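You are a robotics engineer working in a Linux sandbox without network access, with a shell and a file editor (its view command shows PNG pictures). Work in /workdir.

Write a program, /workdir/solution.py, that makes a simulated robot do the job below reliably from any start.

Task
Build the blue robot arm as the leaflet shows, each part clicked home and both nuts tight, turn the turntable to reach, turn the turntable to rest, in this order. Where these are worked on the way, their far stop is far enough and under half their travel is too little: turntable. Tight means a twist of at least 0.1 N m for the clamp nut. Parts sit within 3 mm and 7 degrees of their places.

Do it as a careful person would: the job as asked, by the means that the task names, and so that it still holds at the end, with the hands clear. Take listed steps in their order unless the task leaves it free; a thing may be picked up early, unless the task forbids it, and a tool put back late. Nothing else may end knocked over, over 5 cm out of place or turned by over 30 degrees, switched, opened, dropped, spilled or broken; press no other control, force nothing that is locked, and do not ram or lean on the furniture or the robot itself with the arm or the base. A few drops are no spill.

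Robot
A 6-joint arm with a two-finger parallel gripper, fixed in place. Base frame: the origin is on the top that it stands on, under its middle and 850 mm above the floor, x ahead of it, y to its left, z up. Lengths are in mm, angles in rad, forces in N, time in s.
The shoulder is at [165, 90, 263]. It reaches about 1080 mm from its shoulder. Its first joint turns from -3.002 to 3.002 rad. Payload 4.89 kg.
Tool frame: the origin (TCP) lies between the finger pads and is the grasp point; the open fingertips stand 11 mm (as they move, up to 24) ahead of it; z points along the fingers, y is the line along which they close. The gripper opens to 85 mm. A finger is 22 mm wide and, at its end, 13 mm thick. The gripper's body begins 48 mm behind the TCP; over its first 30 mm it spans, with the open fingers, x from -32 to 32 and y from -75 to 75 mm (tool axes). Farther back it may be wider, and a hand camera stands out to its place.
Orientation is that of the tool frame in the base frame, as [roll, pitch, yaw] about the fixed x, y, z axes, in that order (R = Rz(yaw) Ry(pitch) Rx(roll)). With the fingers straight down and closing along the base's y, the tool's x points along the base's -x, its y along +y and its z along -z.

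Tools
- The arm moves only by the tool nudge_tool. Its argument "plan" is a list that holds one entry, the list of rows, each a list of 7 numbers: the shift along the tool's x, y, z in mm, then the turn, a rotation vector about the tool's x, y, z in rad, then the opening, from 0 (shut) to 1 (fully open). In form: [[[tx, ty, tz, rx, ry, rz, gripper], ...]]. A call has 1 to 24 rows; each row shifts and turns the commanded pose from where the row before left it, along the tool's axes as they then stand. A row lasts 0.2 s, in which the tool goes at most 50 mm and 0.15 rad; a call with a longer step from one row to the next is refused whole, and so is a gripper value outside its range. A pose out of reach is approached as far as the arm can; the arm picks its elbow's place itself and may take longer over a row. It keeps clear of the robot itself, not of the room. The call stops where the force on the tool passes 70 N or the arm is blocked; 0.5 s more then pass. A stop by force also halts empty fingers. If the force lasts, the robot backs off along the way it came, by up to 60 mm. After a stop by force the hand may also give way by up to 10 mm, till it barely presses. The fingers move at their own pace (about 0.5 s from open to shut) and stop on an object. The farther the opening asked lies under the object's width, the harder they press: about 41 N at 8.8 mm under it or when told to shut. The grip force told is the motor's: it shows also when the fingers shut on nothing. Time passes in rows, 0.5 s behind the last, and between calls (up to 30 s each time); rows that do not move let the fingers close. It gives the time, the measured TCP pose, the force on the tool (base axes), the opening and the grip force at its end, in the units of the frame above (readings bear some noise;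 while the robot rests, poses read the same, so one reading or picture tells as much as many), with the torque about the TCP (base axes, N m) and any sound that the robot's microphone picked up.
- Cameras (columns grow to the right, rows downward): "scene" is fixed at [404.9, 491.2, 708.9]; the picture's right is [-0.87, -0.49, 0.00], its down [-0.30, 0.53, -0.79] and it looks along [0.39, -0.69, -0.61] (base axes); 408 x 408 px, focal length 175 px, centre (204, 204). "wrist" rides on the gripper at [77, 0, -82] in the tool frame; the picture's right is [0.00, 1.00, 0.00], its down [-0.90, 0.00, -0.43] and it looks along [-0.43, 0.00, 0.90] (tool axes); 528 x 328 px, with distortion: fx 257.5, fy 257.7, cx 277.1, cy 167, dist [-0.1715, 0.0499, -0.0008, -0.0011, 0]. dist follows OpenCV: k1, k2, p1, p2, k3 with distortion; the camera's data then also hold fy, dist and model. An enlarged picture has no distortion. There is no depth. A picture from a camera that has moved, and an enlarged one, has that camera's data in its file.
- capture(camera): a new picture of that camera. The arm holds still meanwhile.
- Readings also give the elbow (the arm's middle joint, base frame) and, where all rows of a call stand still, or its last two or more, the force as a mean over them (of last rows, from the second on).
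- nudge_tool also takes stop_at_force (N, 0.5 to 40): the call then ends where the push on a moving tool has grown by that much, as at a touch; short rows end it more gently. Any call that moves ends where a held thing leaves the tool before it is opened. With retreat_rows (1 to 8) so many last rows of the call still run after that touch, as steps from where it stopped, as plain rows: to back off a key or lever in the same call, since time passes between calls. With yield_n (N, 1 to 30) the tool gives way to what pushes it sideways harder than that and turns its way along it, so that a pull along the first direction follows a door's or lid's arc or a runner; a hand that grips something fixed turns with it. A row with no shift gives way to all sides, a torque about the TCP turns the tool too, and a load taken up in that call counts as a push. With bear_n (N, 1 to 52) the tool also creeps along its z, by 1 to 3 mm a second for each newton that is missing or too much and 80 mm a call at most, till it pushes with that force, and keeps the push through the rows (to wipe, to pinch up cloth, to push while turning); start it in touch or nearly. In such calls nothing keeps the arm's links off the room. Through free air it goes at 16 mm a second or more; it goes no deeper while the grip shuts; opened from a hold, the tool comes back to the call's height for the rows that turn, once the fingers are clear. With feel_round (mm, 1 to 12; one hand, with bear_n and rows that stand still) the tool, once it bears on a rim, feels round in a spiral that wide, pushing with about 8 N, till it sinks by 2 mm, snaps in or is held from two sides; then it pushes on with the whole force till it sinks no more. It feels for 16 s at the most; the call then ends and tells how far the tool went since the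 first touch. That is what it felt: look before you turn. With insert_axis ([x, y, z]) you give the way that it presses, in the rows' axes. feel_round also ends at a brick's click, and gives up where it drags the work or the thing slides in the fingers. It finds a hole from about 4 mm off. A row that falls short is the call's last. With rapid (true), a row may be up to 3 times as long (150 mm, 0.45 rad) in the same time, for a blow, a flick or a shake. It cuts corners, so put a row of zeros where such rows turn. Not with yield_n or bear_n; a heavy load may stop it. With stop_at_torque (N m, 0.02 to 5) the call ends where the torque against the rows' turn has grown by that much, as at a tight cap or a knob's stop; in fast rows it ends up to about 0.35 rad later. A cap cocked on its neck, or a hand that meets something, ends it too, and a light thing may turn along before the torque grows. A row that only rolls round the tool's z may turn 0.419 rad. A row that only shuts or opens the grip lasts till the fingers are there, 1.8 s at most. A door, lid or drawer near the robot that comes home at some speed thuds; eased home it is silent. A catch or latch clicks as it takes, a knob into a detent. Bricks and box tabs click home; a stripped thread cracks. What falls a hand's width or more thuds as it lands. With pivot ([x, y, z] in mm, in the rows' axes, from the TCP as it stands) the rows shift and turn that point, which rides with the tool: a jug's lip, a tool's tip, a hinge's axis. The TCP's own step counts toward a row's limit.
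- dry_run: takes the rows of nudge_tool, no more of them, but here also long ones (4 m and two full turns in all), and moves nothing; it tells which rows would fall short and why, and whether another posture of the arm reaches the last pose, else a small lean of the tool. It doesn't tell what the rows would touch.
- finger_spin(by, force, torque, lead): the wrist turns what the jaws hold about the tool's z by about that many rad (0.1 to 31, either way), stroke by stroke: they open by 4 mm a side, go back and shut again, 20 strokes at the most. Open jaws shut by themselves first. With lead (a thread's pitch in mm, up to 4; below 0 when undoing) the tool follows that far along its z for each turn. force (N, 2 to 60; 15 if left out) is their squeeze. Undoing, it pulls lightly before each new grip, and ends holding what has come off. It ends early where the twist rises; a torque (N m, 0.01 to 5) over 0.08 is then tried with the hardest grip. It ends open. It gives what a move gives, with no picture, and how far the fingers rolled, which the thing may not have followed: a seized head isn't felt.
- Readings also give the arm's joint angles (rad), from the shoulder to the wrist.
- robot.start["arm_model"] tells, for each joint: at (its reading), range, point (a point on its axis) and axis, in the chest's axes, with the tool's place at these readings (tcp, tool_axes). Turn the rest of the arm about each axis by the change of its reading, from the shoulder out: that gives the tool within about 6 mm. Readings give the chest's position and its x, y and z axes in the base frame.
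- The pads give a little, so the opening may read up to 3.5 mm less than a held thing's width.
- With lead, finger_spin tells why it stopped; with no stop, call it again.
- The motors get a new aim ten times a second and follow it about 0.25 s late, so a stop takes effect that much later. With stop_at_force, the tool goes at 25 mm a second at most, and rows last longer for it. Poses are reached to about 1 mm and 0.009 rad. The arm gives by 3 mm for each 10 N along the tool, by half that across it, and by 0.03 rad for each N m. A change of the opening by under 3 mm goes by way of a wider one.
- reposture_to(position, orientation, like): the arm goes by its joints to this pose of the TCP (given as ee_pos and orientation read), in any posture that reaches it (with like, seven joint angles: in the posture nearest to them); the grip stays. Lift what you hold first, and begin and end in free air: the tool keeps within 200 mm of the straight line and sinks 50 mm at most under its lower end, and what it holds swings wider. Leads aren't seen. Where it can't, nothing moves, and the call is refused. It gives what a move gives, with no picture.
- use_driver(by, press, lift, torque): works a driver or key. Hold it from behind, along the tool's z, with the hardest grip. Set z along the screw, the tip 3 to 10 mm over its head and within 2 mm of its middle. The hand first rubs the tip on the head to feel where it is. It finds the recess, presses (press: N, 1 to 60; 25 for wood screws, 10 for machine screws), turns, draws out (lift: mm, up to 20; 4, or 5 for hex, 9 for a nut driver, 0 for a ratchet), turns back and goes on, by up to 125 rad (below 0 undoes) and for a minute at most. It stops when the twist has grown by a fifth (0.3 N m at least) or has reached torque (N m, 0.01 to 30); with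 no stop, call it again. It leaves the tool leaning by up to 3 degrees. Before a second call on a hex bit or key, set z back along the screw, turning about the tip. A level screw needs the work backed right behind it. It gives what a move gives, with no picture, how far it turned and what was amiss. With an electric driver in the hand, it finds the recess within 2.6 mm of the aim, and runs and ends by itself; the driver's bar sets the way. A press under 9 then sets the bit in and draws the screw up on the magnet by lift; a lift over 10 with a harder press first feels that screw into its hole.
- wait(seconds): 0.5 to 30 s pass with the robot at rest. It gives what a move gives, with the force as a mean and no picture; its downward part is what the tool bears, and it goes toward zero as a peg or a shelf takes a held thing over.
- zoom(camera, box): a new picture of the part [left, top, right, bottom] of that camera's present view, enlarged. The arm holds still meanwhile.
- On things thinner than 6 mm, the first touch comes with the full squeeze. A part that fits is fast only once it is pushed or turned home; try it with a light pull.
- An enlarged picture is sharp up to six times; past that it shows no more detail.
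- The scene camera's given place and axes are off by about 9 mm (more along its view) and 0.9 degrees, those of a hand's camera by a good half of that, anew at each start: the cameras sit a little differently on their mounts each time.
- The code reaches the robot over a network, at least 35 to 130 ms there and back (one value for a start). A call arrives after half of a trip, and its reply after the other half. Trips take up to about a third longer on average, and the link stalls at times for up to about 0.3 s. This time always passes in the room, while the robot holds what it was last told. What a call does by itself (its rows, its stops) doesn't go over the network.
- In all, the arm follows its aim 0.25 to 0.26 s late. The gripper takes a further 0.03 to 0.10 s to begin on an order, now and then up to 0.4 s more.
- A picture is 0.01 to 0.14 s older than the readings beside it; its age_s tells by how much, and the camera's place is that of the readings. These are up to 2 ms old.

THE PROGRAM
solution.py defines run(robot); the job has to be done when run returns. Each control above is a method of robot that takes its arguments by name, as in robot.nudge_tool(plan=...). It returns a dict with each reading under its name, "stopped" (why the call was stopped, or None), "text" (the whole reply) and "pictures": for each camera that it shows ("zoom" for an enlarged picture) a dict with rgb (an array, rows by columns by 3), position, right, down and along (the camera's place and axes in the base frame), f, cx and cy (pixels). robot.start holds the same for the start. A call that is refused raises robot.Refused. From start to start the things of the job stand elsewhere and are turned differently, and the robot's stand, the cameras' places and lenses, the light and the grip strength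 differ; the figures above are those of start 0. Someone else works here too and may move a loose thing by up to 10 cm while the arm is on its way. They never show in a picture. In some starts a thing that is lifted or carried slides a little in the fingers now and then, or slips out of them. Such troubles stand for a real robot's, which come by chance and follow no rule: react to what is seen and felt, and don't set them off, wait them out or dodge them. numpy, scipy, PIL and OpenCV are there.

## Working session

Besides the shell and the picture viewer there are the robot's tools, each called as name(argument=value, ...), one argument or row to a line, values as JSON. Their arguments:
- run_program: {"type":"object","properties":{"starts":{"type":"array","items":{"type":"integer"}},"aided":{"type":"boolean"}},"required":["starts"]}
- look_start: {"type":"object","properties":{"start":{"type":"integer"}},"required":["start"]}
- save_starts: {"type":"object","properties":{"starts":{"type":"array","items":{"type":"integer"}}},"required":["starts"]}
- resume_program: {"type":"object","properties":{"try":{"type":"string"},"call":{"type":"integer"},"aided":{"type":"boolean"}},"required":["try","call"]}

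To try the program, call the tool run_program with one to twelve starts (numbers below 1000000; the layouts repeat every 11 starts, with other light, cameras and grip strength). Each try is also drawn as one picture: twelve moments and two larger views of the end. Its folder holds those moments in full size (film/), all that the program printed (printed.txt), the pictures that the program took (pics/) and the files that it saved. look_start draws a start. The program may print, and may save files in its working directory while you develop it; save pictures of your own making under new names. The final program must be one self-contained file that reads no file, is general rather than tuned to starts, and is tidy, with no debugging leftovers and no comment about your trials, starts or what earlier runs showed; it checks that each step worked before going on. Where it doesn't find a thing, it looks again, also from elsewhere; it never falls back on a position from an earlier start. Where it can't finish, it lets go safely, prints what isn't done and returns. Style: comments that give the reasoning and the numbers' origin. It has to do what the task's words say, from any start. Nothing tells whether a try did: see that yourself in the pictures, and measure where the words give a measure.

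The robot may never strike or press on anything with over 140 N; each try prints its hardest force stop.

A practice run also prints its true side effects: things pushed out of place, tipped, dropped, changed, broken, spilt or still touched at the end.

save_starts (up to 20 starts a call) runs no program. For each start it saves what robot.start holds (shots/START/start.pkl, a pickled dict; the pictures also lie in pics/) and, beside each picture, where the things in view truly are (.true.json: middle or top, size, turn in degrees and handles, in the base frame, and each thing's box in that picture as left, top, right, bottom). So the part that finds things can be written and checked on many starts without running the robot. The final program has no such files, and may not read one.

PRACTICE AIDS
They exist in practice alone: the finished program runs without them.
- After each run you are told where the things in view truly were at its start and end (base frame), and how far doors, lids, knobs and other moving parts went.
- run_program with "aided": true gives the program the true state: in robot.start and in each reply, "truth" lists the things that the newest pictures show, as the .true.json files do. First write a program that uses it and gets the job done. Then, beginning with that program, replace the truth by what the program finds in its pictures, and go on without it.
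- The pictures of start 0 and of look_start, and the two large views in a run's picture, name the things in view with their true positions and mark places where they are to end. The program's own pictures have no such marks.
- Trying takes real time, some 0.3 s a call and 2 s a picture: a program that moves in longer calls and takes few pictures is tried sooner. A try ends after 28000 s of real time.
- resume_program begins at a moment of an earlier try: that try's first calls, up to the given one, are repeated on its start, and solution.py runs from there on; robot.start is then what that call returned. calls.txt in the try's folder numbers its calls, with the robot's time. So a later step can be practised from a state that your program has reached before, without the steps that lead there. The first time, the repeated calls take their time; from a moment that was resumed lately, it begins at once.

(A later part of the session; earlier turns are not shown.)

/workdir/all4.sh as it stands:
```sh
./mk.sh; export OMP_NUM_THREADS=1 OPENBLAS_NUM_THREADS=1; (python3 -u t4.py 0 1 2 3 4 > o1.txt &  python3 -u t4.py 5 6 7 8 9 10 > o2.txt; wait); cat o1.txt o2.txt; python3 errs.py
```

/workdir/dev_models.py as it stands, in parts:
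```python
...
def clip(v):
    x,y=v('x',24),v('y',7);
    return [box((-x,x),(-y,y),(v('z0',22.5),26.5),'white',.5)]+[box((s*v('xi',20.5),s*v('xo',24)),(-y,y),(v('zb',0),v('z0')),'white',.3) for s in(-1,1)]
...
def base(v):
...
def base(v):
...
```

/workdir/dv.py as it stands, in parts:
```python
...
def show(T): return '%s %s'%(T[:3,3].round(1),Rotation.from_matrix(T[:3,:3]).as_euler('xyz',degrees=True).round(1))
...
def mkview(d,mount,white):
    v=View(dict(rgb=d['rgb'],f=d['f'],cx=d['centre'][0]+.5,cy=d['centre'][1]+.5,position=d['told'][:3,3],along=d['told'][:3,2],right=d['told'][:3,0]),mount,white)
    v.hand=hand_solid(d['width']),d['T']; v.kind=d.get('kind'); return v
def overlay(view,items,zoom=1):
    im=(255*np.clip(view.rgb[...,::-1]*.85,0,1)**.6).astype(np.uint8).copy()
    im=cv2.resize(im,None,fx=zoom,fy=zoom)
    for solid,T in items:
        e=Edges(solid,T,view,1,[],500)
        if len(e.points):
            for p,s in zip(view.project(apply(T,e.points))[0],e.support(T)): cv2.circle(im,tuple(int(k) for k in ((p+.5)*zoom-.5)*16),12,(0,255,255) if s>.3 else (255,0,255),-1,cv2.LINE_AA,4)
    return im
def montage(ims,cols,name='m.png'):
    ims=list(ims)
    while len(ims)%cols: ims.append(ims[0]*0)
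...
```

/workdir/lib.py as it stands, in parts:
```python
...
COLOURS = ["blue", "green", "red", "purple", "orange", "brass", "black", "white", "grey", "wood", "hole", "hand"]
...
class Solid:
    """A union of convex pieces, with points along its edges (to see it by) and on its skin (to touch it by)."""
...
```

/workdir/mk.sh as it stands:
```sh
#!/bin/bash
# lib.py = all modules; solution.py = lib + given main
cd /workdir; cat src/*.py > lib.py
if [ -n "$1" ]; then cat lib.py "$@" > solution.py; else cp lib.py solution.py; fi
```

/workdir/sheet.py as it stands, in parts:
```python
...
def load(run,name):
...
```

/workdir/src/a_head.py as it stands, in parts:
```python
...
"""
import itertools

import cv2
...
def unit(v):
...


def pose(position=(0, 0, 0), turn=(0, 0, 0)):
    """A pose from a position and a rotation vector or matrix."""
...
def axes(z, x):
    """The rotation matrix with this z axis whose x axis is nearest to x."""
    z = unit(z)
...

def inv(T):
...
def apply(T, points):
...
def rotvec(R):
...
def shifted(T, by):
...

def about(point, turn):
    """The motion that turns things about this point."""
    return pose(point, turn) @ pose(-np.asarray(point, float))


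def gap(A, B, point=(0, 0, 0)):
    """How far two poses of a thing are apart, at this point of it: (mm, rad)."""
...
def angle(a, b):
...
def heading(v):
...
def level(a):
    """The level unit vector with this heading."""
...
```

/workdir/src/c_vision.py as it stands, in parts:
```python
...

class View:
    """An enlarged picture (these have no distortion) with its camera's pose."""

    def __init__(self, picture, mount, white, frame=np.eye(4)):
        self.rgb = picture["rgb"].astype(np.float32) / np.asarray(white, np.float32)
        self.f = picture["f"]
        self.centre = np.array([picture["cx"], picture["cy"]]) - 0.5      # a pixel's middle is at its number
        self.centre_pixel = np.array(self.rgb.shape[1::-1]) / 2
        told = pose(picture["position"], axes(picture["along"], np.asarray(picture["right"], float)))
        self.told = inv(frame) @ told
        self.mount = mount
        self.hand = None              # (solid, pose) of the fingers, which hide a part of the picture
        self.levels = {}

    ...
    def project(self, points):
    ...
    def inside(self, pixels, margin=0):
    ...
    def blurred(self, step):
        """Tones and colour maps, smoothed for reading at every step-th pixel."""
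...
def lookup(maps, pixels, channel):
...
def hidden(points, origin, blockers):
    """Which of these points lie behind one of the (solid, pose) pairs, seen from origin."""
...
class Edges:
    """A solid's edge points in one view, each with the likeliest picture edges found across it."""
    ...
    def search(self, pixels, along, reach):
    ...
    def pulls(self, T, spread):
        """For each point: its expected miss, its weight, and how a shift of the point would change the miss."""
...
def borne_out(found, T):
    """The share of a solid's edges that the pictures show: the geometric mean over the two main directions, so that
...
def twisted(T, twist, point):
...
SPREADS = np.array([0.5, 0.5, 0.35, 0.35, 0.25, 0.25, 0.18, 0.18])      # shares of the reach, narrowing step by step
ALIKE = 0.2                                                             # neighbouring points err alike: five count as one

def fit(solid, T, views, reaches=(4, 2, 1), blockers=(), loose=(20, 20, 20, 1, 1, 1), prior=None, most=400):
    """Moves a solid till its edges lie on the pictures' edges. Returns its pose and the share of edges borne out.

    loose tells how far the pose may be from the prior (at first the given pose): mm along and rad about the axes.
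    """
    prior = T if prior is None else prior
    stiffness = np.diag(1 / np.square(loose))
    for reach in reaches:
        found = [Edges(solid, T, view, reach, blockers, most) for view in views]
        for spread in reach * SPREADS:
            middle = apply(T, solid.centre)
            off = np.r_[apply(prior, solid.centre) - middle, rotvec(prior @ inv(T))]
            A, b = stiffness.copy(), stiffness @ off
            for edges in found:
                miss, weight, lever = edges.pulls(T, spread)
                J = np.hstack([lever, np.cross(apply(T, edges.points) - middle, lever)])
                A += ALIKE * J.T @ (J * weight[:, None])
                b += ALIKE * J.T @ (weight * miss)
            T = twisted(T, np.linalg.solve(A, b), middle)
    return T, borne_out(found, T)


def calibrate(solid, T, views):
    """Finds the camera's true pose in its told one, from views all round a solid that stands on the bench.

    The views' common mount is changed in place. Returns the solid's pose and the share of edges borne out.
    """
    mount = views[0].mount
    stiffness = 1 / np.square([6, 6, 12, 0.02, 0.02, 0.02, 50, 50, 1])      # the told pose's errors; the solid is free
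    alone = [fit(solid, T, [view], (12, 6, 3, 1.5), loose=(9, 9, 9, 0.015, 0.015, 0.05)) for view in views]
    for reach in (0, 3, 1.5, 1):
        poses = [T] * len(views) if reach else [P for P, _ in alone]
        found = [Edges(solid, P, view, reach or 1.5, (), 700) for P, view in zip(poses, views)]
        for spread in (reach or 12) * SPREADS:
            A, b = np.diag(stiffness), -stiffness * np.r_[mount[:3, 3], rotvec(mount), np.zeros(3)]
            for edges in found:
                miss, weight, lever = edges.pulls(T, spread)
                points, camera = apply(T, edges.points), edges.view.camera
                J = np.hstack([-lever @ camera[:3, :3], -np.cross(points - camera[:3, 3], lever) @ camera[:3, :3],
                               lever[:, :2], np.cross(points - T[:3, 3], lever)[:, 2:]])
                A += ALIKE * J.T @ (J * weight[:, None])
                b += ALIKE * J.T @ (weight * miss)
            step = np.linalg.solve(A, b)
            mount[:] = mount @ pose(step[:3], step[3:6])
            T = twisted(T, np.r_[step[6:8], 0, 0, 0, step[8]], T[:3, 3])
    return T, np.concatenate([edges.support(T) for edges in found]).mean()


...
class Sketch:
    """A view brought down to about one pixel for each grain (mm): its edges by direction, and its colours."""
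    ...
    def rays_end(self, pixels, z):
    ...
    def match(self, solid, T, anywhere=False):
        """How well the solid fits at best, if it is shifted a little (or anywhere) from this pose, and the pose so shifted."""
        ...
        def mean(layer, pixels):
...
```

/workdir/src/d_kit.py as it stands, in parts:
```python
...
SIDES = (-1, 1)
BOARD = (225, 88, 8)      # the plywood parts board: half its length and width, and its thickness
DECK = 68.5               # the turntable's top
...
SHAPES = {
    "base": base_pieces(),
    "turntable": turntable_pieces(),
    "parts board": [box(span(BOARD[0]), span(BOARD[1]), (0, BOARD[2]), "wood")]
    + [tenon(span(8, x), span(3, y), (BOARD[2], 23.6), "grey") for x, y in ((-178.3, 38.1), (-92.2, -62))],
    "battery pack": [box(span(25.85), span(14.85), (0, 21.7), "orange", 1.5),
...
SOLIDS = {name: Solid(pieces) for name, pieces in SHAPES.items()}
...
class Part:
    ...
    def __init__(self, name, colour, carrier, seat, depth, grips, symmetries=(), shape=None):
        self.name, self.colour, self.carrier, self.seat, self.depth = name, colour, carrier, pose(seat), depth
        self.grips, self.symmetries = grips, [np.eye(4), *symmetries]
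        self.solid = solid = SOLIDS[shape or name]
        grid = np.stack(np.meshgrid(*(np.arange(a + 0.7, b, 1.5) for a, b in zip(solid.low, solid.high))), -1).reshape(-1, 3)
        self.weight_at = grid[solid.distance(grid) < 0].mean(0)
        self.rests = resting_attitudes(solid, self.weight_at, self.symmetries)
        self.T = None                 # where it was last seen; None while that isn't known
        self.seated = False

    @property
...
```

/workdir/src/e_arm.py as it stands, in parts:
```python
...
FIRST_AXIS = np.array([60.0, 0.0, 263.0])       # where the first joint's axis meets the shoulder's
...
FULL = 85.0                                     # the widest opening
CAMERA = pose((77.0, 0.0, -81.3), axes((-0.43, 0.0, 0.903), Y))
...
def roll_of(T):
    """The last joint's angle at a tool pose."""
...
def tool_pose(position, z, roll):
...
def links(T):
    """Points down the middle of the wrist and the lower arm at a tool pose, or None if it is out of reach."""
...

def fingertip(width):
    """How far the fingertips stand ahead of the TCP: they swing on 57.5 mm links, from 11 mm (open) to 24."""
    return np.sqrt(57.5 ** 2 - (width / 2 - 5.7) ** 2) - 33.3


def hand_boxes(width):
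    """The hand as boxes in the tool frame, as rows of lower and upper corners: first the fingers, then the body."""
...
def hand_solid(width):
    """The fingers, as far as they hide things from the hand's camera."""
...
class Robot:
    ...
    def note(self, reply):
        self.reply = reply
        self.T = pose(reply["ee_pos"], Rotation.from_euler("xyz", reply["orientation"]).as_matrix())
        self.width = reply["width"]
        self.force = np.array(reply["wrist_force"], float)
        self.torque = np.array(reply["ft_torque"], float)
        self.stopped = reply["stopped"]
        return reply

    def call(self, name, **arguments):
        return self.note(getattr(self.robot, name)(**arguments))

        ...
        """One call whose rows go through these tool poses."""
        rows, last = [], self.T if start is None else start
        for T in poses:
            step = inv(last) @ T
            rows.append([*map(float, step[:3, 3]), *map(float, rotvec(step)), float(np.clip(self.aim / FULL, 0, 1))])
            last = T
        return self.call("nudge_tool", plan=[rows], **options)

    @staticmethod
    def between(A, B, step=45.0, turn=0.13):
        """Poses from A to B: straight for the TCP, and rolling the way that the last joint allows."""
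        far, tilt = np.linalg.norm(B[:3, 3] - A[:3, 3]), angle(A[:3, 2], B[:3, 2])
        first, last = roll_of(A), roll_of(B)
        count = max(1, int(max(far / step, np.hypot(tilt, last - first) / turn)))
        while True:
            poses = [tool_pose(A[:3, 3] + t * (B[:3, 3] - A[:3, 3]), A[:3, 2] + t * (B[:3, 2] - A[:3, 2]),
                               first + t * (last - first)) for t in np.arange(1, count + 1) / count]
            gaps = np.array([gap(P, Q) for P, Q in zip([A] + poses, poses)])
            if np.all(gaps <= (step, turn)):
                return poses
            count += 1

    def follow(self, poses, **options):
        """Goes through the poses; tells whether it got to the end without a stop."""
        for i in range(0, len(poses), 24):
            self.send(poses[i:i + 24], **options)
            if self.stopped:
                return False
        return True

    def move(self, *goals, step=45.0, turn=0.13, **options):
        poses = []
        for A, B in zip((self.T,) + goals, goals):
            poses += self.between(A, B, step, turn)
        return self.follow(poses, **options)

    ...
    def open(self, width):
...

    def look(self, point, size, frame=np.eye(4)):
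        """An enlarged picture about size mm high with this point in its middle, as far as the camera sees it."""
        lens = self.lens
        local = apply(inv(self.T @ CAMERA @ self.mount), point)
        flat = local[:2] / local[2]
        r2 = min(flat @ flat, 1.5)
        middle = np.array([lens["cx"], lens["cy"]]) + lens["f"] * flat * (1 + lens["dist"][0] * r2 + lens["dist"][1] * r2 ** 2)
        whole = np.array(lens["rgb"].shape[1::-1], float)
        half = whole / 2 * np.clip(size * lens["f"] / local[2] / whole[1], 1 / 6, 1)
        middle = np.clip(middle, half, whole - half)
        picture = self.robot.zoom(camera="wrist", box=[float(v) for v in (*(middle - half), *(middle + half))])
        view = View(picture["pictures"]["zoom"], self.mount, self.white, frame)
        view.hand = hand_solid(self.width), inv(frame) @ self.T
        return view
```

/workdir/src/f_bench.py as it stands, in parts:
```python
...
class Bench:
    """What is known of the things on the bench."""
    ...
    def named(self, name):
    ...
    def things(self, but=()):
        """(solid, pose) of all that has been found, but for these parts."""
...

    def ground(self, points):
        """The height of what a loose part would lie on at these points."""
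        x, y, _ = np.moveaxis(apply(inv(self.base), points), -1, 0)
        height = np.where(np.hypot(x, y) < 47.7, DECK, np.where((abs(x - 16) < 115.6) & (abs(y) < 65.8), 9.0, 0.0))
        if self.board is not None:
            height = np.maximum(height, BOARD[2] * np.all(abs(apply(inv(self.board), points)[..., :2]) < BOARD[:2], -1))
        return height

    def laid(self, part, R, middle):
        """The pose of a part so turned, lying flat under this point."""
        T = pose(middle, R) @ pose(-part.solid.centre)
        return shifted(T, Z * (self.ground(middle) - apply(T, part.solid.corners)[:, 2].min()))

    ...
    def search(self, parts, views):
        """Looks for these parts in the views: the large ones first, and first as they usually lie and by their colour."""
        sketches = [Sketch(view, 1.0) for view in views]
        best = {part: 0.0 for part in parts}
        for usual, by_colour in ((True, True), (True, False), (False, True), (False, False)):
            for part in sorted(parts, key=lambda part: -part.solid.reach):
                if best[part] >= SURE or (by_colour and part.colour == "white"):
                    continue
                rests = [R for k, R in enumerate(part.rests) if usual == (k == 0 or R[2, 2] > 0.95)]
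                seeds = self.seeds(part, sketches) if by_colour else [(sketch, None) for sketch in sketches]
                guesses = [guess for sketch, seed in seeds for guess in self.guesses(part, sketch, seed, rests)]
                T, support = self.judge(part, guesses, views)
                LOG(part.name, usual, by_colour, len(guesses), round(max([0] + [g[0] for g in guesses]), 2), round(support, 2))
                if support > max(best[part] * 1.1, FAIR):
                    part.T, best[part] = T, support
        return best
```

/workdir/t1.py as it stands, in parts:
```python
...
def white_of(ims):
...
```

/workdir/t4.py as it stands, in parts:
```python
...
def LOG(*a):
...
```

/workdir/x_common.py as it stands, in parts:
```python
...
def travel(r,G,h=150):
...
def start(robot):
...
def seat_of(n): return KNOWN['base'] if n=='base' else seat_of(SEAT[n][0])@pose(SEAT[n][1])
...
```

```bash
cd /workdir
python3 - <<'E'
p='src/c_vision.py'; s=open(p).read()
a=s.index("def fit(solid"); b=s.index("def calibrate(")
s=s[:a]+'''def fit(solid, T, views, reaches, blockers=(), loose=(20, 20, 20, 1, 1, 1), frame=None, most=400):
    """Moves a solid till its edges lie on the pictures' edges. Returns its pose and the share of edges borne out.

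    reaches tells how far (mm) edges are sought in each round, and loose how far the pose may be from the given one:
    mm along and rad about the axes of frame (if none is given, the base's axes through the solid's middle).
    """
    prior, frame = T, pose(apply(T, solid.centre)) if frame is None else frame
    hinge = apply(inv(T), frame[:3, 3])
    turned = np.kron(np.eye(2), frame[:3, :3])
    stiffness = turned @ np.diag(1 / np.square(loose)) @ turned.T
    for reach in reaches:
        found = [Edges(solid, T, view, reach, blockers, most) for view in views]
        for spread in reach * SPREADS:
            middle = apply(T, hinge)
            A, b = stiffness.copy(), stiffness @ np.r_[frame[:3, 3] - middle, rotvec(prior @ inv(T))]
            for edges in found:
                miss, weight, lever = edges.pulls(T, spread)
                J = np.hstack([lever, np.cross(apply(T, edges.points) - middle, lever)])
                A += ALIKE * J.T @ (J * weight[:, None])
                b += ALIKE * J.T @ (weight * miss)
            T = twisted(T, np.linalg.solve(A, b), middle)
    return T, borne_out(found, T)


'''+s[b:]
s=s.replace('''class View:
''','''def white_of(rgb):
    """How the white bench reads in a picture: the bright ones among its pale pixels, short of glare."""
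    pixels = rgb[::3, ::3].reshape(-1, 3).astype(float)
    pixels = pixels[(pixels.min(1) > 0.6 * pixels.max(1)) & (pixels.max(1) < 254)]
    if len(pixels) < 50:
        return np.full(3, 200.0)
    return np.median(pixels[np.argsort(pixels.sum(1))[int(0.6 * len(pixels)):int(0.9 * len(pixels))]], 0)


class View:
''')
s=s.replace("def __init__(self, picture, mount, white, frame=np.eye(4)):","def __init__(self, picture, mount, white):")
s=s.replace('''        told = pose(picture["position"], axes(picture["along"], np.asarray(picture["right"], float)))
        self.told = inv(frame) @ told
''','''        self.told = pose(picture["position"], axes(picture["along"], np.asarray(picture["right"], float)))
''')
open(p,'w').write(s)

p='src/e_arm.py'; s=open(p).read()
s=s.replace("def look(self, point, size, frame=np.eye(4)):","def look(self, point, size, balance=False):")
s=s.replace('''        view = View(picture["pictures"]["zoom"], self.mount, self.white, frame)
        view.hand = hand_solid(self.width), inv(frame) @ self.T
''','''        if balance:
            self.white = white_of(picture["pictures"]["zoom"]["rgb"])
        view = View(picture["pictures"]["zoom"], self.mount, self.white)
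        view.hand = hand_solid(self.width), self.T
''')
s=s.replace('''        self.stopped = reply["stopped"]
''','''        self.stopped = reply["stopped"] or ("out of reach" if "out of reach" in reply["text"] else None)
        self.heard += [line for line in reply["text"].splitlines() if line.startswith("heard")]
''')
s=s.replace('''    def call(self, name, **arguments):''','''    def has_heard(self, sound):
        """Whether this sound has come since it was last asked for."""
        came = any(sound in line for line in self.heard)
        self.heard = [line.replace(sound, "") for line in self.heard]
        return came

    def call(self, name, **arguments):''')
# free function
a=s.index("    @staticmethod\n    def between"); b=s.index("    def follow(")
body=s[a:b]; s=s[:a]+s[b:]
body='\n'.join(l[4:] for l in body.split('\n')[1:])
s=s.replace("def fingertip(",body+"\ndef fingertip(").replace("self.between(","between(")
open(p,'w').write(s)

p='src/a_head.py'; s=open(p).read()
s=s.replace("import itertools\n","import functools\nimport itertools\n")
s=s.replace('''def about(point, turn):''','''def raised(T, by):
    return shifted(T, by * Z)


def drawn_back(T, by):
    """A tool pose moved back along its own axis."""
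    return T @ pose(-by * Z)


def planar(T):
    """The nearest pose that stands upright on the bench."""
    return pose((T[0, 3], T[1, 3], 0), heading(T[:3, 0]) * Z)


def about(point, turn):''')
open(p,'w').write(s)
E
cat > src/g_plan.py <<'E'
# ---------------------------------------------------------------- planning
# Choices are made by cost: 1 is a slight drawback, such as a hand that leans by 45 degrees; infinity can't be done.

ROOM, TIGHT = 12.0, 7.0       # how much wider than a part the fingers open; the lesser where things are close
APPROACH = 45.0               # the hand comes to a grip, and leaves it, along its own axis over this far
HOVER = 20.0                  # a part is brought this far over the mouth of its seat
AGAIN = 5.0                   # the cost of putting a part down to take it anew
LINK = 62.0                   # the radius of the wrist's housings, with some to spare


@functools.lru_cache(None)
def swept(width, room=0.0, travel=0.0):
    """The boxes that the hand fills while it opens by room and draws back by travel."""
    shut, opened = hand_boxes(width), hand_boxes(min(FULL, width + room))
    boxes = np.stack([np.minimum(shut[:, 0], opened[:, 0]) - travel * Z, np.maximum(shut[:, 1], opened[:, 1])], 1)
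    boxes[4:] += [[-2], [2]]      # only the fingers' ends are known exactly
    return boxes


def box_corners(boxes):
    return np.array([boxes[:, (i, j, k), (0, 1, 2)] for i, j, k in itertools.product((0, 1), repeat=3)]).reshape(-1, 3)


def nearest(points, boxes):
    """The least distance from points to boxes, up to 20 mm."""
    points = points[np.all((points > boxes[:, 0].min(0) - 20) & (points < boxes[:, 1].max(0) + 20), axis=1)].astype(np.float32)
    low, high = boxes.astype(np.float32).transpose(1, 2, 0)[..., None]
    outside = np.maximum(np.maximum(low - points.T[:, None], points.T[:, None] - high), 0)
    return np.sqrt(np.square(outside).sum(0).min(initial=400))


def crowding(clearance):
    """The cost of passing this near to something: poses are reached to about 1 mm, and things are seen to 0.5."""
    return np.inf if clearance < 1.5 else 0.15 * max(0.0, 5 - clearance) ** 2


def cheapest(bounds, extra):
    """The index for which bounds[index] + extra(*index) is least, and that sum; extra is dear and never below 0."""
    best, least = None, np.inf
    for flat in np.argsort(bounds, axis=None):
        index = np.unravel_index(flat, bounds.shape)
        if bounds[index] >= least:
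            break
        total = bounds[index] + extra(*index)
        if total < least:
            best, least = index, total
    return best, least


def within_reach(T):
    """This tool pose, leaned out or in no more than the arm needs to reach it."""
    sideways = np.cross(unit((T[:3, 3] - FIRST_AXIS) * (1, 1, 0)), Z)
    for lean in sorted(np.arange(-0.8, 0.81, 0.1), key=abs):
        leaned = tool_pose(T[:3, 3], apply(pose(turn=lean * sideways), T[:3, 2]), np.clip(roll_of(T), -2.9, 2.9))
        if links(leaned) is not None:
            return leaned
    return T


class Space:
    """The free room over the bench, with these parts left out and more (solid, pose) pairs put in.

    Things are taken as points on their skins: all of them within 100 mm of near, a few of them elsewhere.
    """

    def __init__(self, bench, but=(), near=None, more=()):
        self.bench, self.things = bench, bench.things(but) + list(more)
        points = np.vstack([apply(T, solid.skin) for solid, T in self.things])
        points = points[points[:, 2] > bench.ground(points) + 0.5]
        self.points = self.few = points[np.unique(np.floor(points / 6) @ (1, 1e3, 1e6), return_index=True)[1]]
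        if near is not None:
            self.points = np.vstack([self.few, points[np.linalg.norm(points - near, axis=1) < 100]])
        self.tall = self.few[self.few[:, 2] > 45]

    def off_furniture(self, points, radius=0.0):
        """The leaflet leans on its stand right behind the base, before a cabinet: all stays in front of both."""
        _, y, z = apply(inv(self.bench.base), points).T
        return np.all((y + 1.2 * radius < np.minimum(75 + 0.7 * z, 260)) | (z - radius > 450))

    def arm_fits(self, T):
        points = links(T)
        if points is None:
            return False
        points = np.vstack([points, (points[1:] + points[:-1]) / 2])
        return (points[:, 2].min() > LINK + 15 and self.off_furniture(points, LINK)
                and np.square(self.tall[:, None] - points).sum(2).min(initial=np.inf) > LINK ** 2)

    def clearance(self, T, boxes):
        """How far the hand stays from everything at this tool pose (0 where the arm can't be so)."""
        corners = apply(T, box_corners(boxes))
        # The ground's height is known better than a part's place, so the fingertips may go 1 mm nearer to it.
        over = (corners[:, 2] - self.bench.ground(corners, spare=2)).min() + 1
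        if over < 1.5 or not self.off_furniture(corners) or not self.arm_fits(T):
            return 0.0
        return min(over, nearest(apply(inv(T), self.points), boxes))

    def grip_cost(self, T, width, room, lift):
        """The cost of being at this grip with the fingers open, and of rising from it by lift with them shut."""
        if links(T) is None or links(drawn_back(T, APPROACH)) is None or links(raised(T, lift)) is None:
            return np.inf
        cost = crowding(self.clearance(T, swept(width, room, APPROACH)))
        for height in (0.3 * lift, lift):
            if cost < np.inf and self.clearance(raised(T, height), swept(width)) < 2:
                return np.inf
        return cost + 0.03 * roll_of(T) ** 2

    def route(self, start, goal, boxes):
        """Poses to go by from start to goal: up, across at a safe height and down; None if no way is found."""
        ends = [(T[:3, 3], 0.7 * self.clearance(T, boxes)) for T in (start, goal)]

        def clear(*stops):
            for A, B in zip(stops, stops[1:]):
                for T in between(A, B, 25, 0.15):
                    # 15 mm are kept from everything, but for near the ends, which may be closer themselves.
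                    wanted = min([15] + [own + 0.15 * np.linalg.norm(T[:3, 3] - end) for end, own in ends])
                    if self.clearance(T, boxes) < wanted or links(T) is None:
                        return False
            return True

        def exits(T, height):
            """Ways from an end up to this height: straight, or first out from under whatever is over it."""
            front = -self.bench.base[:3, 1]
            for away in (np.zeros(3), -80 * T[:3, 2], 100 * front + 30 * Z, 200 * front + 30 * Z):
                out = shifted(T, away)
                top = within_reach(raised(out, max(0, height - out[2, 3])))
                if clear(T, out, top):
                    yield [out, top]

        hang = max(T[2, 3] - apply(T, box_corners(boxes))[:, 2].min() for T in (start, goal))
        low = 90 + hang       # over all loose things, also over those that someone has moved
        if (min(start[2, 3], goal[2, 3]) > low or gap(start, goal)[0] < 40) and clear(start, goal):
            return [goal]
        detour = apply(self.bench.base, (-200, -260, 0))
        for height in sorted({low, max(low, start[2, 3], goal[2, 3]), max(low, 200), 290 + hang}):
            for up, down in itertools.product(exits(start, height), exits(goal, height)):
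                A, B = up[-1], down[-1]
                middle = within_reach(tool_pose(detour + height * Z, A[:3, 2] + B[:3, 2], (roll_of(A) + roll_of(B)) / 2))
                for via in ([], [middle]):
                    if clear(A, *via, B):
                        stops = [start] + up + via + down[::-1] + [goal]
                        return [Q for P, Q in zip(stops, stops[1:]) if max(gap(P, Q)) > 0.01]
        return None

    def stance(self, target, distance, rolls, acrosses, unlike=None, aside=0.3):
        """A free tool pose from which the camera sees target, at this distance and one of these rolls and angles
        across the picture. Where there is a choice it looks from 30 degrees off plumb, and unlike another sight line."""
        leans = [np.zeros(3)] + [np.tan(lean) * level(k * np.pi / 4) for lean in (0.15, 0.3, 0.45, 0.6, 0.8) for k in range(8)]
        poses, costs = [], []
        for lean, roll in itertools.product(leans, rolls):
            R = tool_pose(target, -Z - lean, roll)[:3, :3]
            for across in acrosses:
                ray = R @ unit([-np.tan(aside), np.tan(across), 1])
                poses.append(pose(target - distance * ray - R @ CAMERA[:3, 3], R))
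                costs.append(4 * lean @ lean + 0.2 * abs(roll) + (len(acrosses) > 1) * ((angle(ray, -Z) - 0.55) / 0.25) ** 2
                             + (0 if unlike is None else (max(0, 0.9 - angle(ray, unlike)) / 0.2) ** 2))
        blockers = [(solid, T) for solid, T in self.things if apply(T, solid.corners)[:, 2].max() > target[2] + 60]
        spots = target + 20 * np.array([Z, X + Z, Y + Z, Z - X, Z - Y])

        def hindrance(k):
            if self.clearance(poses[k], swept(FULL)) < 18:
                return np.inf
            return 2.0 * hidden(spots, apply(poses[k], CAMERA[:3, 3]), blockers).sum()

        best, _ = cheapest(np.array(costs), hindrance)
        return None if best is None else poses[best[0]]


class Grasps:
    """The ways to hold a part: tool poses in its frame, with their widths and what speaks against them."""

    def __init__(self, part):
        self.part, rows = part, []
        for *spans, axis, turn in (grip + (0.0,) * (5 - len(grip)) for grip in part.grips):
            R, spans = pose(turn=turn * Z)[:3, :3], np.array(spans, float)
            lines = [[spans[k].mean()] if k == axis else np.arange(spans[k, 0] + 0.25, spans[k, 1], 0.5) for k in range(3)]
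            face = np.array(list(itertools.product(*lines))) @ R.T
            close, width = R[:, axis], round(np.ptp(spans[axis]), 1)
            for slope in np.arange(24) * np.pi / 12:
                ahead = R @ (np.cos(slope) * np.roll(X, axis + 1) + np.sin(slope) * np.roll(X, axis + 2))
                rows += self.across_face(face, close, ahead, width)
        self.G, self.width, self.hold, self.push = (np.array(column) for column in zip(*rows))
        self.corners = np.array([apply(G, box_corners(swept(width, ROOM))) for G, width in zip(self.G, self.width)], np.float32)
        self.own_cost = functools.lru_cache(None)(self.own_cost)

    def across_face(self, face, close, ahead, width):
        """The grasps on a face (given as points half a mm apart) with the fingers pointing along ahead."""
        side, rows = np.cross(close, ahead), []
        deep, wide = face @ ahead - (face @ ahead).min(), face @ side - (face @ side).mean()
        count = int((wide.max() + 3) / 5)
        for offset, depth in itertools.product(5.0 * np.arange(-count, count + 1), (4.5, 6, 8, 10, 12.5, 15)):
            under = abs(wide - offset) < 11
            if not under.any():
                continue
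            tip = deep[under].min() + depth
            touch = face[under & (deep < tip)]
            sure = 0.25 * np.count_nonzero((abs(wide - offset) < 9.5) & (deep < tip - 1.5))       # mm2, if it is 1.5 mm off
            if sure < 10 or tip > deep.max() + 3.5:
                continue
            middle = touch.mean(0)
            spread = np.sqrt(touch.var(0).sum())      # friction resists a twist in proportion to this
            weight_lever = np.linalg.norm(np.cross(self.part.weight_at - middle, close))
            askew = (middle - face.mean(0)) @ side - offset
            hold = (2.5 / spread) ** 2 + 40 / sure + (weight_lever / 12 / spread) ** 2 + (askew / 12) ** 2 + (depth / 30) ** 2
            push = (np.hypot(*middle[:2]) / 2.5 / spread) ** 2        # it is pushed home on its own z axis
            if self.part.threaded and (ahead[2] > -0.999 or offset):
                push = np.inf                                         # the wrist has to spin it about that axis
            at = face.mean(0) + side * offset + ahead * (tip - deep.mean() - fingertip(width))
            rows += [(pose(at, axes(ahead, sign * side)), width, hold, push) for sign in SIDES]
        return rows

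    def own_cost(self, g):
        """The cost of the part's other features being in the hand's way."""
        points = apply(inv(self.G[g]), self.part.solid.skin)
        boxes, beside = swept(self.width[g], ROOM, APPROACH), abs(points[:, 1]) > self.width[g] / 2 + 0.7
        return crowding(min(nearest(points[beside], boxes[:4]), nearest(points[::3], boxes[4:])))

    def slant(self, R, steepest):
        """For each of the part's symmetries and each grasp: the cost of the hand's lean if the part is turned so."""
        ups = np.array([R[2, :3] @ S[:3, :3] for S in self.part.symmetries])
        lean = np.arccos(np.clip(-ups @ self.G[:, :3, 2].T, -1, 1))
        return np.where(lean < steepest, (lean / 0.8) ** 2, np.inf)

    def on_flat(self, R):
        """For each grasp: the cost of using it on the part lying so on an empty, level surface."""
        costs = self.slant(R, 1.15)
        for cost, S in zip(costs, self.part.symmetries):
            up = R[2] @ S[:3, :3]
            over = (self.corners @ up).min(1) - (self.part.solid.corners @ up).min() + 1
            cost += np.where(over < 2, np.inf, 0.15 * np.maximum(0, 5 - over) ** 2)
        return costs.min(0)

    def spurn(self, g):
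        """Makes a grasp that has failed, and those like it, dearer."""
        self.hold = self.hold + 1.5 * ((self.width == self.width[g]) & (self.G[:, :3, 2] @ self.G[g, :3, 2] > 0.95))


class Planner:
    """Finds how to get a part to its seat: in one go, or by putting it down in between, turned or within better reach."""

    def __init__(self, bench, part, more=()):
        self.bench, self.part, self.grasps = bench, part, part.grasps
        self.seat = bench.seat_of(part)
        self.here, self.there = (Space(bench, [part], apply(T, part.solid.centre), more) for T in (part.T, self.seat))
        self.seat_slant = self.grasps.slant(self.seat, 1.65)
        self.seat_bound = self.seat_slant.min(0) + self.grasps.push
        self.at_seat = functools.lru_cache(None)(self.at_seat)

    def at_seat(self, g):
        """The seat's pose (of those that look alike) that suits this grasp, and the cost beyond seat_bound."""
        G, width, seats = self.grasps.G[g], self.grasps.width[g], [self.seat @ S for S in self.part.symmetries]
        best, cost = cheapest(self.seat_slant[:, g] - self.seat_slant[:, g].min(),
                              lambda s: self.there.grip_cost(seats[s] @ G, width, TIGHT, self.part.depth + HOVER))
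        return (None if best is None else seats[best[0]]), cost

    def at_rest(self, space, T, g):
        """How wide the fingers open for this grasp on the part lying at T, and the cost."""
        G, width = self.grasps.G[g], self.grasps.width[g]
        cost = space.grip_cost(T @ G, width, ROOM, 35)
        tight = 0.7 + space.grip_cost(T @ G, width, TIGHT, 35) if cost > 0.7 else np.inf
        return (ROOM, cost) if cost <= tight else (TIGHT, tight)

    @functools.cached_property
    def onward(self):
        """For each resting attitude: the cost of each grasp there, and the cost and first grasp of the best way on."""
        grasps = self.grasps
        flat = np.array([grasps.on_flat(R) for R in self.part.rests])
        ways = [cheapest(cost + grasps.hold + self.seat_bound,
                         lambda g: np.inf if grasps.own_cost(g) == np.inf else grasps.own_cost(g) + self.at_seat(g)[1])
                for cost in flat]
        for _ in range(2):
            later = flat + AGAIN + np.array([[cost] for _, cost in ways])
            ways = [min(way, cheapest(cost + grasps.hold + later.min(0), grasps.own_cost), key=lambda way: way[1])
                    for way, cost in zip(ways, flat)]
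        return flat, np.array([cost for _, cost in ways]), [index and index[0] for index, _ in ways]

    def first_step(self, straight=True):
        """The best grasp to begin with: its number, the part's pose (of those that look alike) that it goes with,
        whether it leads straight to the seat, and the cost of the whole way. None if there is no way."""
        grasps, poses = self.grasps, [self.part.T @ S for S in self.part.symmetries]
        bounds = grasps.slant(self.part.T, 1.15) + grasps.hold

        @functools.lru_cache(None)
        def taking(s, g):
            return np.inf if grasps.own_cost(g) == np.inf else grasps.own_cost(g) + self.at_rest(self.here, poses[s], g)[1]

        best, cost = None, np.inf
        if straight:
            best, cost = cheapest(bounds + self.seat_bound, lambda s, g: np.inf if taking(s, g) == np.inf
                                  else taking(s, g) + self.at_seat(g)[1])
        if cost > AGAIN + 2:
            flat, onward, _ = self.onward
            other, longer = cheapest(bounds + (flat + AGAIN + onward[:, None]).min(0), taking)
            if longer < cost:
                best, cost, straight = other, longer, False
        return best and (best[1], poses[best[0]], straight, cost)

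    def parking(self, g, H):
        """A pose on the parts board at which to put down the part, held by grasp g at H in the tool's frame,
        so that it can be taken on from there, even once the whole arm is built. None if there is none."""
        bench, part, grasps = self.bench, self.part, self.grasps
        flat, onward, following = self.onward
        space = Space(bench, [part], more=bench.to_come(part))
        spots = apply(bench.board, [(x, y, BOARD[2]) for x in range(-200, 201, 20) for y in range(-60, 61, 20)])
        free = np.array([np.linalg.norm((space.few - spot)[:, :2], axis=1).min() for spot in spots])
        far = np.linalg.norm((spots - FIRST_AXIS)[:, :2], axis=1)
        spot_costs = (np.maximum(0, part.solid.reach + 45 - free) / 20) ** 2 + ((far - 630) / 200) ** 2
        order = np.argsort(spot_costs)[:40]
        turns = [pose(turn=Z * k * np.pi / 6) for k in range(12)]
        for rest in np.argsort(flat[:, g] + onward):
            if flat[rest, g] + onward[rest] == np.inf:
                break
            R, G = pose(turn=part.rests[rest]), grasps.G[following[rest]]
            leaving, taking = (min(part.symmetries, key=lambda S: (R @ S @ tool)[2, 2] + abs((R @ S @ tool)[2, 1]))
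                               for tool in (inv(H), G))

            def laid(i, k):
                return bench.laid(part, (turns[k] @ R @ leaving)[:3, :3], spots[order[i]])

            def trouble(i, k):
                T = laid(i, k)
                corners = apply(T, part.solid.corners)
                if (np.any(abs(apply(inv(bench.board), corners)[:, :2]) > np.subtract(BOARD[:2], 6))
                        or nearest(apply(inv(T), space.few), np.array([[part.solid.low, part.solid.high]])) < 14):
                    return np.inf
                cost = space.grip_cost(T @ inv(H), grasps.width[g], ROOM, 35)
                return cost if cost == np.inf else cost + self.at_rest(space, T @ inv(leaving) @ taking, following[rest])[1]

            # Any pose that is free of trouble will do, so the spots' own costs are given much weight.
            best, _ = cheapest(np.add.outer(spot_costs[order] + 0.3 * np.arange(len(order)), np.zeros(len(turns))), trouble)
            if best:
                return laid(*best)
        return None

E
python3 - <<'E'
p='/workdir/src/d_kit.py'; s=open(p).read()
s=s.replace('''        self.T = None                 # where it was last seen; None while that isn't known
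        self.seated = False
''','''        self.threaded = shape == "clamp nut"
        self.T = None                 # where it was last seen; None while that isn't known
        self.seated = False

    @functools.cached_property
    def grasps(self):
        return Grasps(self)
''')
open(p,'w').write(s)
p='/workdir/src/f_bench.py'; s=open(p).read()
a=s.index("    def ground("); b=s.index("    def laid(")
s=s[:a]+'''    def seat_of(self, part):
        carrier = {"base": self.base, "turntable": self.turntable}.get(part.carrier)
        return (self.seat_of(self.named(part.carrier)) if carrier is None else carrier) @ part.seat

    def to_come(self, part):
        """(solid, pose) of the parts that will sit in the arm by the time that this one goes in, and don't yet."""
        return [(other.solid, self.seat_of(other)) for other in self.parts[:self.parts.index(part)] if not other.seated]

    def ground(self, points, spare=0.0):
        """The height of what a loose part would lie on at these points, with the raised areas widened by spare."""
        x, y, _ = np.moveaxis(apply(inv(self.base), points), -1, 0)
        height = np.where(np.hypot(x, y) < 47.7 + spare, DECK, 9.0 * ((abs(x - 16) < 115.6 + spare) & (abs(y) < 65.8 + spare)))
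        if self.board is not None:
            over = np.all(abs(apply(inv(self.board), points)[..., :2]) < np.add(BOARD[:2], spare), -1)
            height = np.maximum(height, BOARD[2] * over)
        return height

'''+s[b:]
s=s.replace('''                LOG(part.name, usual, by_colour, len(guesses), round(max([0] + [g[0] for g in guesses]), 2), round(support, 2))
''','')
open(p,'w').write(s)
E
cat > t7.py <<'E'
# store detected scenes
exec(open('dv.py').read())
STAND=Solid(SHAPES['base']+SHAPES['turntable']); cal=pickle.load(open('cal.pkl','rb'))
for s in map(int,sys.argv[1:]):
    E=pickle.load(open('runs/014_start%d/data.pkl'%s,'rb'))
    _,mount,B=cal[s]; w=white_of(E[1]['rgb']); V=[mkview(d,mount,w) for d in E]; S=V[8:]
    b=Bench(); b.base=b.turntable=planar(B)
    sk=Sketch(V[0],3.); t0=time.time()
    g=[]
    for a in np.arange(0,np.pi,.05):
        T=pose(sk.rays_end(sk.middle,0),Z*a); g.append(sk.match(SOLIDS['parts board'],T,True))
    g.sort(key=lambda a:-a[0]); T=sk.match(SOLIDS['parts board'],g[0][1]); 
    r=[fit(SOLIDS['parts board'],planar(T[1])@pose(turn=Z*a),S,(16,8,4,2),loose=(30,30,.01,1e-4,1e-4,.1),most=900) for a in(0,np.pi)]
    b.board=max(r,key=lambda a:a[1])[0]
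    print(s,w,cal[s][0],'%.2f %.2f'%(g[0][0],T[0]),show(T[1]),show(b.board),[round(q[1],3) for q in r],'%.1f s'%(time.time()-t0))
    best=b.search(b.parts,S); print('   ',np.array(list(best.values())))
    pickle.dump((b.base,b.board,[p.T for p in b.parts]),open('scene%d.pkl'%s,'wb'))
E
./mk.sh; export OMP_NUM_THREADS=1 OPENBLAS_NUM_THREADS=1; (timeout 500 python3 -u t7.py 0 1 2 3 4 > o1.txt & timeout 500 python3 -u t7.py 5 6 7 8 9 10 > o2.txt; wait); cat o1.txt o2.txt
```

```text
0 [216. 210. 202.] [210. 204. 197.] 0.67 0.51 [ 986.3 -236.3   -0. ] [0.  0.  8.6] [ 982.8 -238.2   -0. ] [   0.    -0.  -172.6] [np.float64(0.014), np.float64(0.04)] 1.4 s
    [0.25 0.42 0.37 0.57 0.38 0.47 0.42 0.36 0.53 0.45 0.42 0.44 0.37 0.38]
1 [195. 185. 163.] [175. 166. 152.] 0.44 0.42 [876.9  31.4  -0. ] [  0.    0.  134.6] [876.9  31.4   0. ] [  0.    0.  134.6] [np.float64(0.0), np.float64(0.0)] 1.2 s
    [0.37 0.47 0.41 0.57 0.44 0.45 0.47 0.47 0.75 0.36 0.44 0.45 0.32 0.36]
2 [168. 173. 182.] [152. 157. 168.] 0.62 0.46 [ 990.5 -237.8   -0. ] [0.  0.  8.6] [ 985.4 -240.6    0. ] [  -0.    -0.  -173.3] [np.float64(0.01), np.float64(0.037)] 2.1 s
    [0.33 0.28 0.5  0.64 0.41 0.32 0.42 0.36 0.65 0.35 0.46 0.48 0.41 0.47]
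3 [172. 164. 148.] [155. 149. 141.] 0.42 0.39 [1056.6  -63.3   -0. ] [  0.    0.  131.8] [1056.6  -63.3    0. ] [  0.    0.  131.8] [np.float64(0.0), np.float64(0.0)] 1.1 s
    [0.36 0.43 0.35 0.58 0.5  0.43 0.52 0.43 0.6  0.39 0.63 0.51 0.45 0.56]
4 [206. 195. 173.] [167. 157. 143.] 0.62 0.46 [ 990.8 -236.1   -0. ] [0.  0.  8.6] [ 980.9 -239.8   -0. ] [  -0.    -0.  -172.9] [np.float64(0.008), np.float64(0.033)] 2.4 s
    [0.41 0.56 0.36 0.63 0.42 0.35 0.48 0.5  0.63 0.58 0.6  0.44 0.44 0.48]
5 [202. 210. 208.] [187. 196. 196.] 0.69 0.55 [ 979.2 -237.4   -0. ] [0.  0.  8.6] [ 982.2 -239.4   -0. ] [   0.    -0.  -173.6] [np.float64(0.011), np.float64(0.045)] 1.5 s
    [0.38 0.43 0.45 0.66 0.46 0.42 0.48 0.49 0.66 0.41 0.47 0.46 0.39 0.43]
6 [182. 180. 174.] [165. 164. 162.] 0.62 0.54 [ 990.2 -280.1   -0. ] [0.  0.  8.6] [ 976.6 -274.7   -0. ] [   0.    -0.  -175.8] [np.float64(0.051), np.float64(0.054)] 1.3 s
    [0.22 0.47 0.41 0.69 0.48 0.41 0.47 0.62 0.66 0.38 0.41 0.4  0.36 0.42]
7 [175. 162. 149.] [164. 154. 144.] 0.63 0.51 [ 952.3 -237.7   -0. ] [0.  0.  8.6] [ 954.3 -242.3   -0. ] [   0.    -0.  -173.7] [np.float64(0.006), np.float64(0.036)] 2.1 s
    [0.39 0.46 0.51 0.5  0.47 0.44 0.48 0.48 0.62 0.36 0.44 0.53 0.4  0.45]
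8 [218. 227. 235.] [190. 199. 208.] 0.55 0.32 [ 816.8 -525.7   -0. ] [ 0.   0.  25.8] [ 816.8 -525.7    0. ] [ 0.   0.  25.8] [np.float64(0.0), np.float64(0.0)] 1.1 s
    [0.29 0.39 0.41 0.54 0.39 0.28 0.4  0.43 0.5  0.43 0.51 0.35 0.35 0.39]
9 [144. 153. 155.] [130. 139. 143.] 0.65 0.51 [ 992.3 -235.9   -0. ] [0.  0.  8.6] [ 986.3 -238.5   -0. ] [  -0.   -0. -173.] [np.float64(0.012), np.float64(0.034)] 1.6 s
    [0.41 0.53 0.42 0.58 0.48 0.41 0.47 0.46 0.7  0.48 0.45 0.58 0.5  0.47]
10 [231. 228. 220.] [208. 206. 200.] 0.63 0.51 [ 883.3 -242.3   -0. ] [ 0.   0.  11.5] [ 901.  -238.4    0. ] [0.  0.  7.2] [np.float64(0.066), np.float64(0.056)] 1.6 s
    [0.31 0.43 0.48 0.73 0.47 0.29 0.5  0.52 0.66 0.38 0.46 0.61 0.62 0.53]
```

```bash
cd /workdir; cat > t6.py <<'E'
exec(open('dv.py').read())
cal=pickle.load(open('cal.pkl','rb')); ims=[]
for s in (0,1,7):
    E=pickle.load(open('runs/014_start%d/data.pkl'%s,'rb'))
    _,mount,B=cal[s]; w=white_of(E[1]['rgb']); v=mkview(E[0],mount,w)
    T0={1:pose((506,-498,0),-Z*np.pi/4),3:pose((506,-498,0),-Z*np.pi/4),7:pose((610,5,0))}.get(s,pose((710,5,0)))
    sk=Sketch(v,3.); print(sk.shrink,sk.middle,sk.match(SOLIDS['parts board'],T0)[0])
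    ims+=[overlay(v,[(SOLIDS['parts board'],T0)]),cv2.cvtColor(cv2.resize(np.uint8(255*sk.colours[...,COLOURS.index('wood')]),(528,328)),cv2.COLOR_GRAY2BGR)]
montage(ims[::2]+ims[1::2],3)
E
python3 t6.py
```

```text
1.0 [264 164] 0.7000233248301467
1.0 [264 164] 0.2896411621383674
1.0 [264 164] 0.5035519746756582
```

View /workdir/m.png

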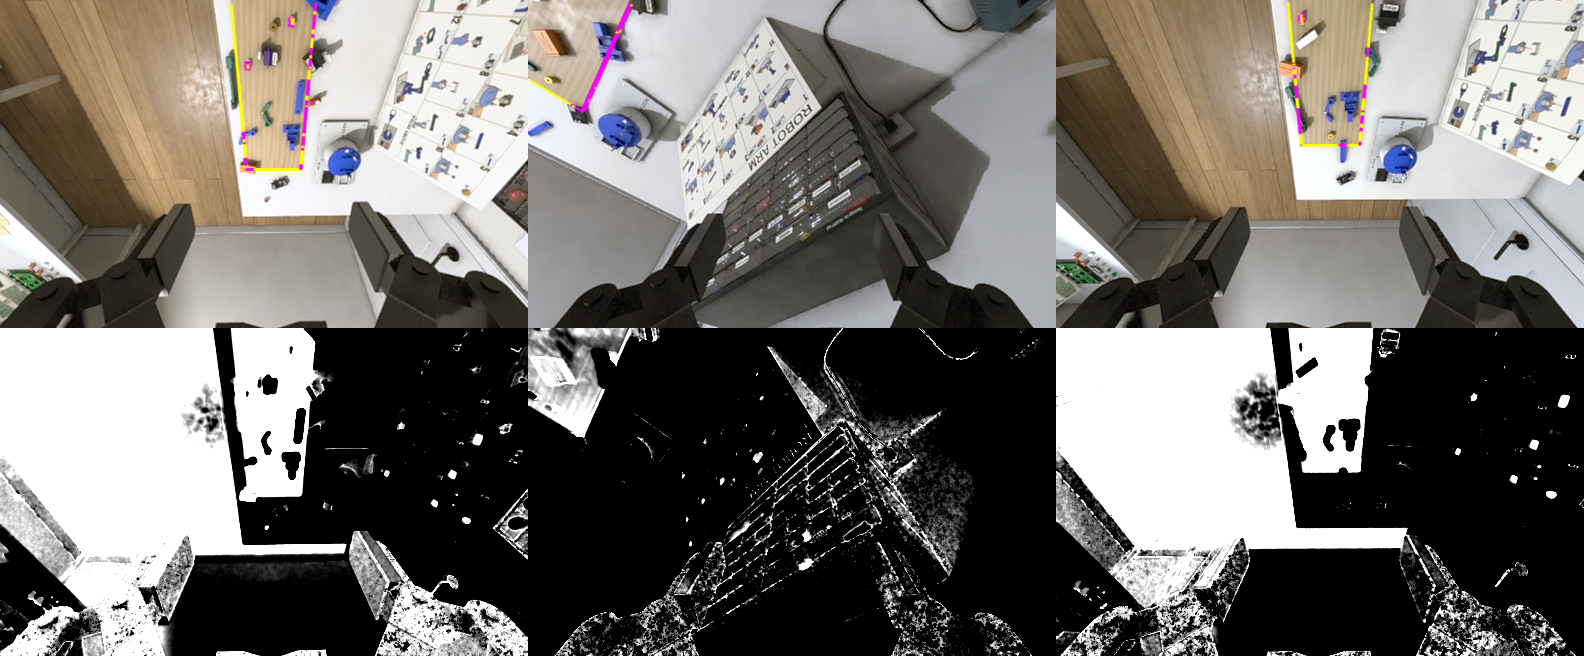

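```bash
cd /workdir; python3 - <<'E'
p='/workdir/src/f_bench.py'; s=open(p).read()
s=s.replace('''    def laid(''','''    def spot_board(self, views):
        """The parts board, roughly: a rectangle of wood with none round it (the floor is wood too), on a 4 mm grid."""
        grid = np.stack([*np.meshgrid(np.arange(-900, 600, 4), np.arange(-700, 300, 4)), np.full((250, 375), BOARD[2])], -1)
        grid = apply(self.base, grid)
        wood, seen = np.zeros((2,) + grid.shape[:2], np.float32)
        for view in views:
            pixels, depth = view.project(grid)
            shows = view.inside(pixels) & (depth > 0)
            wood += shows * (lookup(view.blurred(1)[1], pixels, COLOURS.index("wood")) - 0.5)
            seen += shows
        offsets, best = np.stack(np.meshgrid(*[np.arange(-280, 281, 4)] * 2), -1), (0.0, None)
        for a in np.arange(0, np.pi, 0.03):
            beyond = (abs(offsets @ pose(turn=a * Z)[:2, :2]) - BOARD[:2]).max(2)
            inner, rim = beyond < 0, (beyond > 0) & (beyond < 20)
            score = cv2.filter2D(wood / np.maximum(seen, 1), -1, np.float32(inner / inner.sum() - rim / rim.sum()),
                                 borderType=cv2.BORDER_CONSTANT)
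            if score.max() > best[0]:
                best = score.max(), planar(pose(grid.reshape(-1, 3)[score.argmax()], (a + heading(self.base[:3, 0])) * Z))
        return best

    def fit_board(self, views):
        """Sets the parts board exactly; its pegs tell which way round it lies."""
        solid = SOLIDS["parts board"]
        T, _ = fit(solid, self.board, views, (12, 6, 3, 1.5), loose=(20, 20, 0.01, 1e-4, 1e-4, 0.1))
        pegs = Solid(solid.pieces[1:])
        self.board = planar(max((T, T @ pose(turn=np.pi * Z)), key=lambda P: fit(pegs, P, views, (2,), loose=[0.01] * 6)[1]))

    def laid(''')
open(p,'w').write(s)
E
cat > t6.py <<'E'
exec(open('dv.py').read())
cal=pickle.load(open('cal.pkl','rb')); ims=[]
for s in (0,4,9):
    E=pickle.load(open('runs/015_start%d/data.pkl'%s,'rb')); F=pickle.load(open('runs/014_start%d/data.pkl'%s,'rb'))
    _,mount,B=cal[s]; w=white_of(F[1]['rgb']); v=mkview(E[-1],mount,w); b=Bench(); b.base=b.turntable=planar(B)
    t0=time.time(); sc,b.board=b.spot_board([v]); print(sc,show(b.board),time.time()-t0); b.fit_board([mkview(d,mount,w) for d in F[8:]]); print(show(b.board),time.time()-t0)
    ims.append(overlay(v,[(SOLIDS['parts board'],b.board)]))
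montage(ims,3)
E
cat > t7.py <<'E'
exec(open('dv.py').read())
cal=pickle.load(open('cal.pkl','rb'))
for s in map(int,sys.argv[1:]):
    E=pickle.load(open('runs/014_start%d/data.pkl'%s,'rb'))
    _,mount,B=cal[s]; w=white_of(E[1]['rgb']); V=[mkview(d,mount,w) for d in E]; S=V[8:]
    b=Bench(); b.base=b.turntable=planar(B)
    sc,b.board=b.spot_board(S); b.fit_board(S); print(s,sc,show(b.board))
    best=b.search(b.parts,S); print('   ',np.array(list(best.values())))
    pickle.dump((b.base,b.board,[p.T for p in b.parts]),open('scene%d.pkl'%s,'wb'))
E
./mk.sh; python3 t6.py; export OMP_NUM_THREADS=1 OPENBLAS_NUM_THREADS=1; (timeout 500 python3 -u t7.py 0 1 2 3 4 > o1.txt & timeout 500 python3 -u t7.py 5 6 7 8 9 10 > o2.txt; wait); cat o1.txt o2.txt
```

```text
0.73841095 [710.    7.4   0. ] [0.  0.  0.5] 1.0332756042480469
[709.3   4.9   0. ] [0. 0. 0.] 1.8104033470153809
0.8812249 [709.1   5.    0. ] [0. 0. 0.] 1.02665114402771
[710.3   4.8   0. ] [ 0.  0. -0.] 1.8004591464996338
0.8242731 [709.1   4.6   0. ] [0.  0.  0.1] 1.0397932529449463
[710.   5.   0.] [0. 0. 0.] 1.821063756942749
0 0.78746265 [709.3   4.9   0. ] [0. 0. 0.]
    [0.3  0.42 0.45 0.67 0.47 0.47 0.46 0.44 0.66 0.45 0.52 0.44 0.43 0.38]
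1 0.9211665 [ 505.7 -499.1    0. ] [  0.    0.  -45.1]
    [0.43 0.47 0.49 0.57 0.56 0.45 0.44 0.47 0.75 0.45 0.53 0.45 0.37 0.47]
2 0.8649292 [711.5   4.1   0. ] [0. 0. 0.]
    [0.42 0.46 0.5  0.64 0.47 0.32 0.52 0.45 0.65 0.43 0.57 0.52 0.51 0.57]
3 0.88009393 [ 505.4 -498.3    0. ] [  0.   0. -45.]
    [0.43 0.52 0.53 0.67 0.53 0.5  0.65 0.51 0.72 0.46 0.63 0.51 0.44 0.56]
4 0.8904109 [710.3   4.8   0. ] [ 0.  0. -0.]
    [0.41 0.56 0.45 0.72 0.42 0.35 0.57 0.5  0.79 0.58 0.6  0.56 0.52 0.48]
5 0.8272474 [710.    5.3   0. ] [ 0.  0. -0.]
    [0.47 0.53 0.57 0.66 0.46 0.42 0.6  0.59 0.66 0.41 0.59 0.57 0.51 0.55]
6 0.77682215 [710.2   5.    0. ] [0. 0. 0.]
    [0.33 0.53 0.5  0.7  0.52 0.48 0.59 0.62 0.66 0.42 0.5  0.4  0.42 0.5 ]
7 0.77787334 [610.9   5.    0. ] [ 0.   0.  -0.1]
    [0.39 0.46 0.51 0.56 0.56 0.47 0.61 0.48 0.8  0.36 0.54 0.53 0.49 0.54]
8 0.8586294 [710.4   5.2   0. ] [0. 0. 0.]
    [0.37 0.47 0.41 0.66 0.47 0.28 0.44 0.43 0.67 0.43 0.51 0.43 0.4  0.45]
9 0.8507865 [710.   5.   0.] [0. 0. 0.]
    [0.46 0.53 0.51 0.71 0.48 0.41 0.59 0.57 0.7  0.48 0.55 0.58 0.5  0.6 ]
10 0.8403118 [709.6   4.3   0. ] [0. 0. 0.]
    [0.39 0.54 0.56 0.73 0.57 0.29 0.59 0.52 0.66 0.49 0.55 0.61 0.62 0.66]
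```

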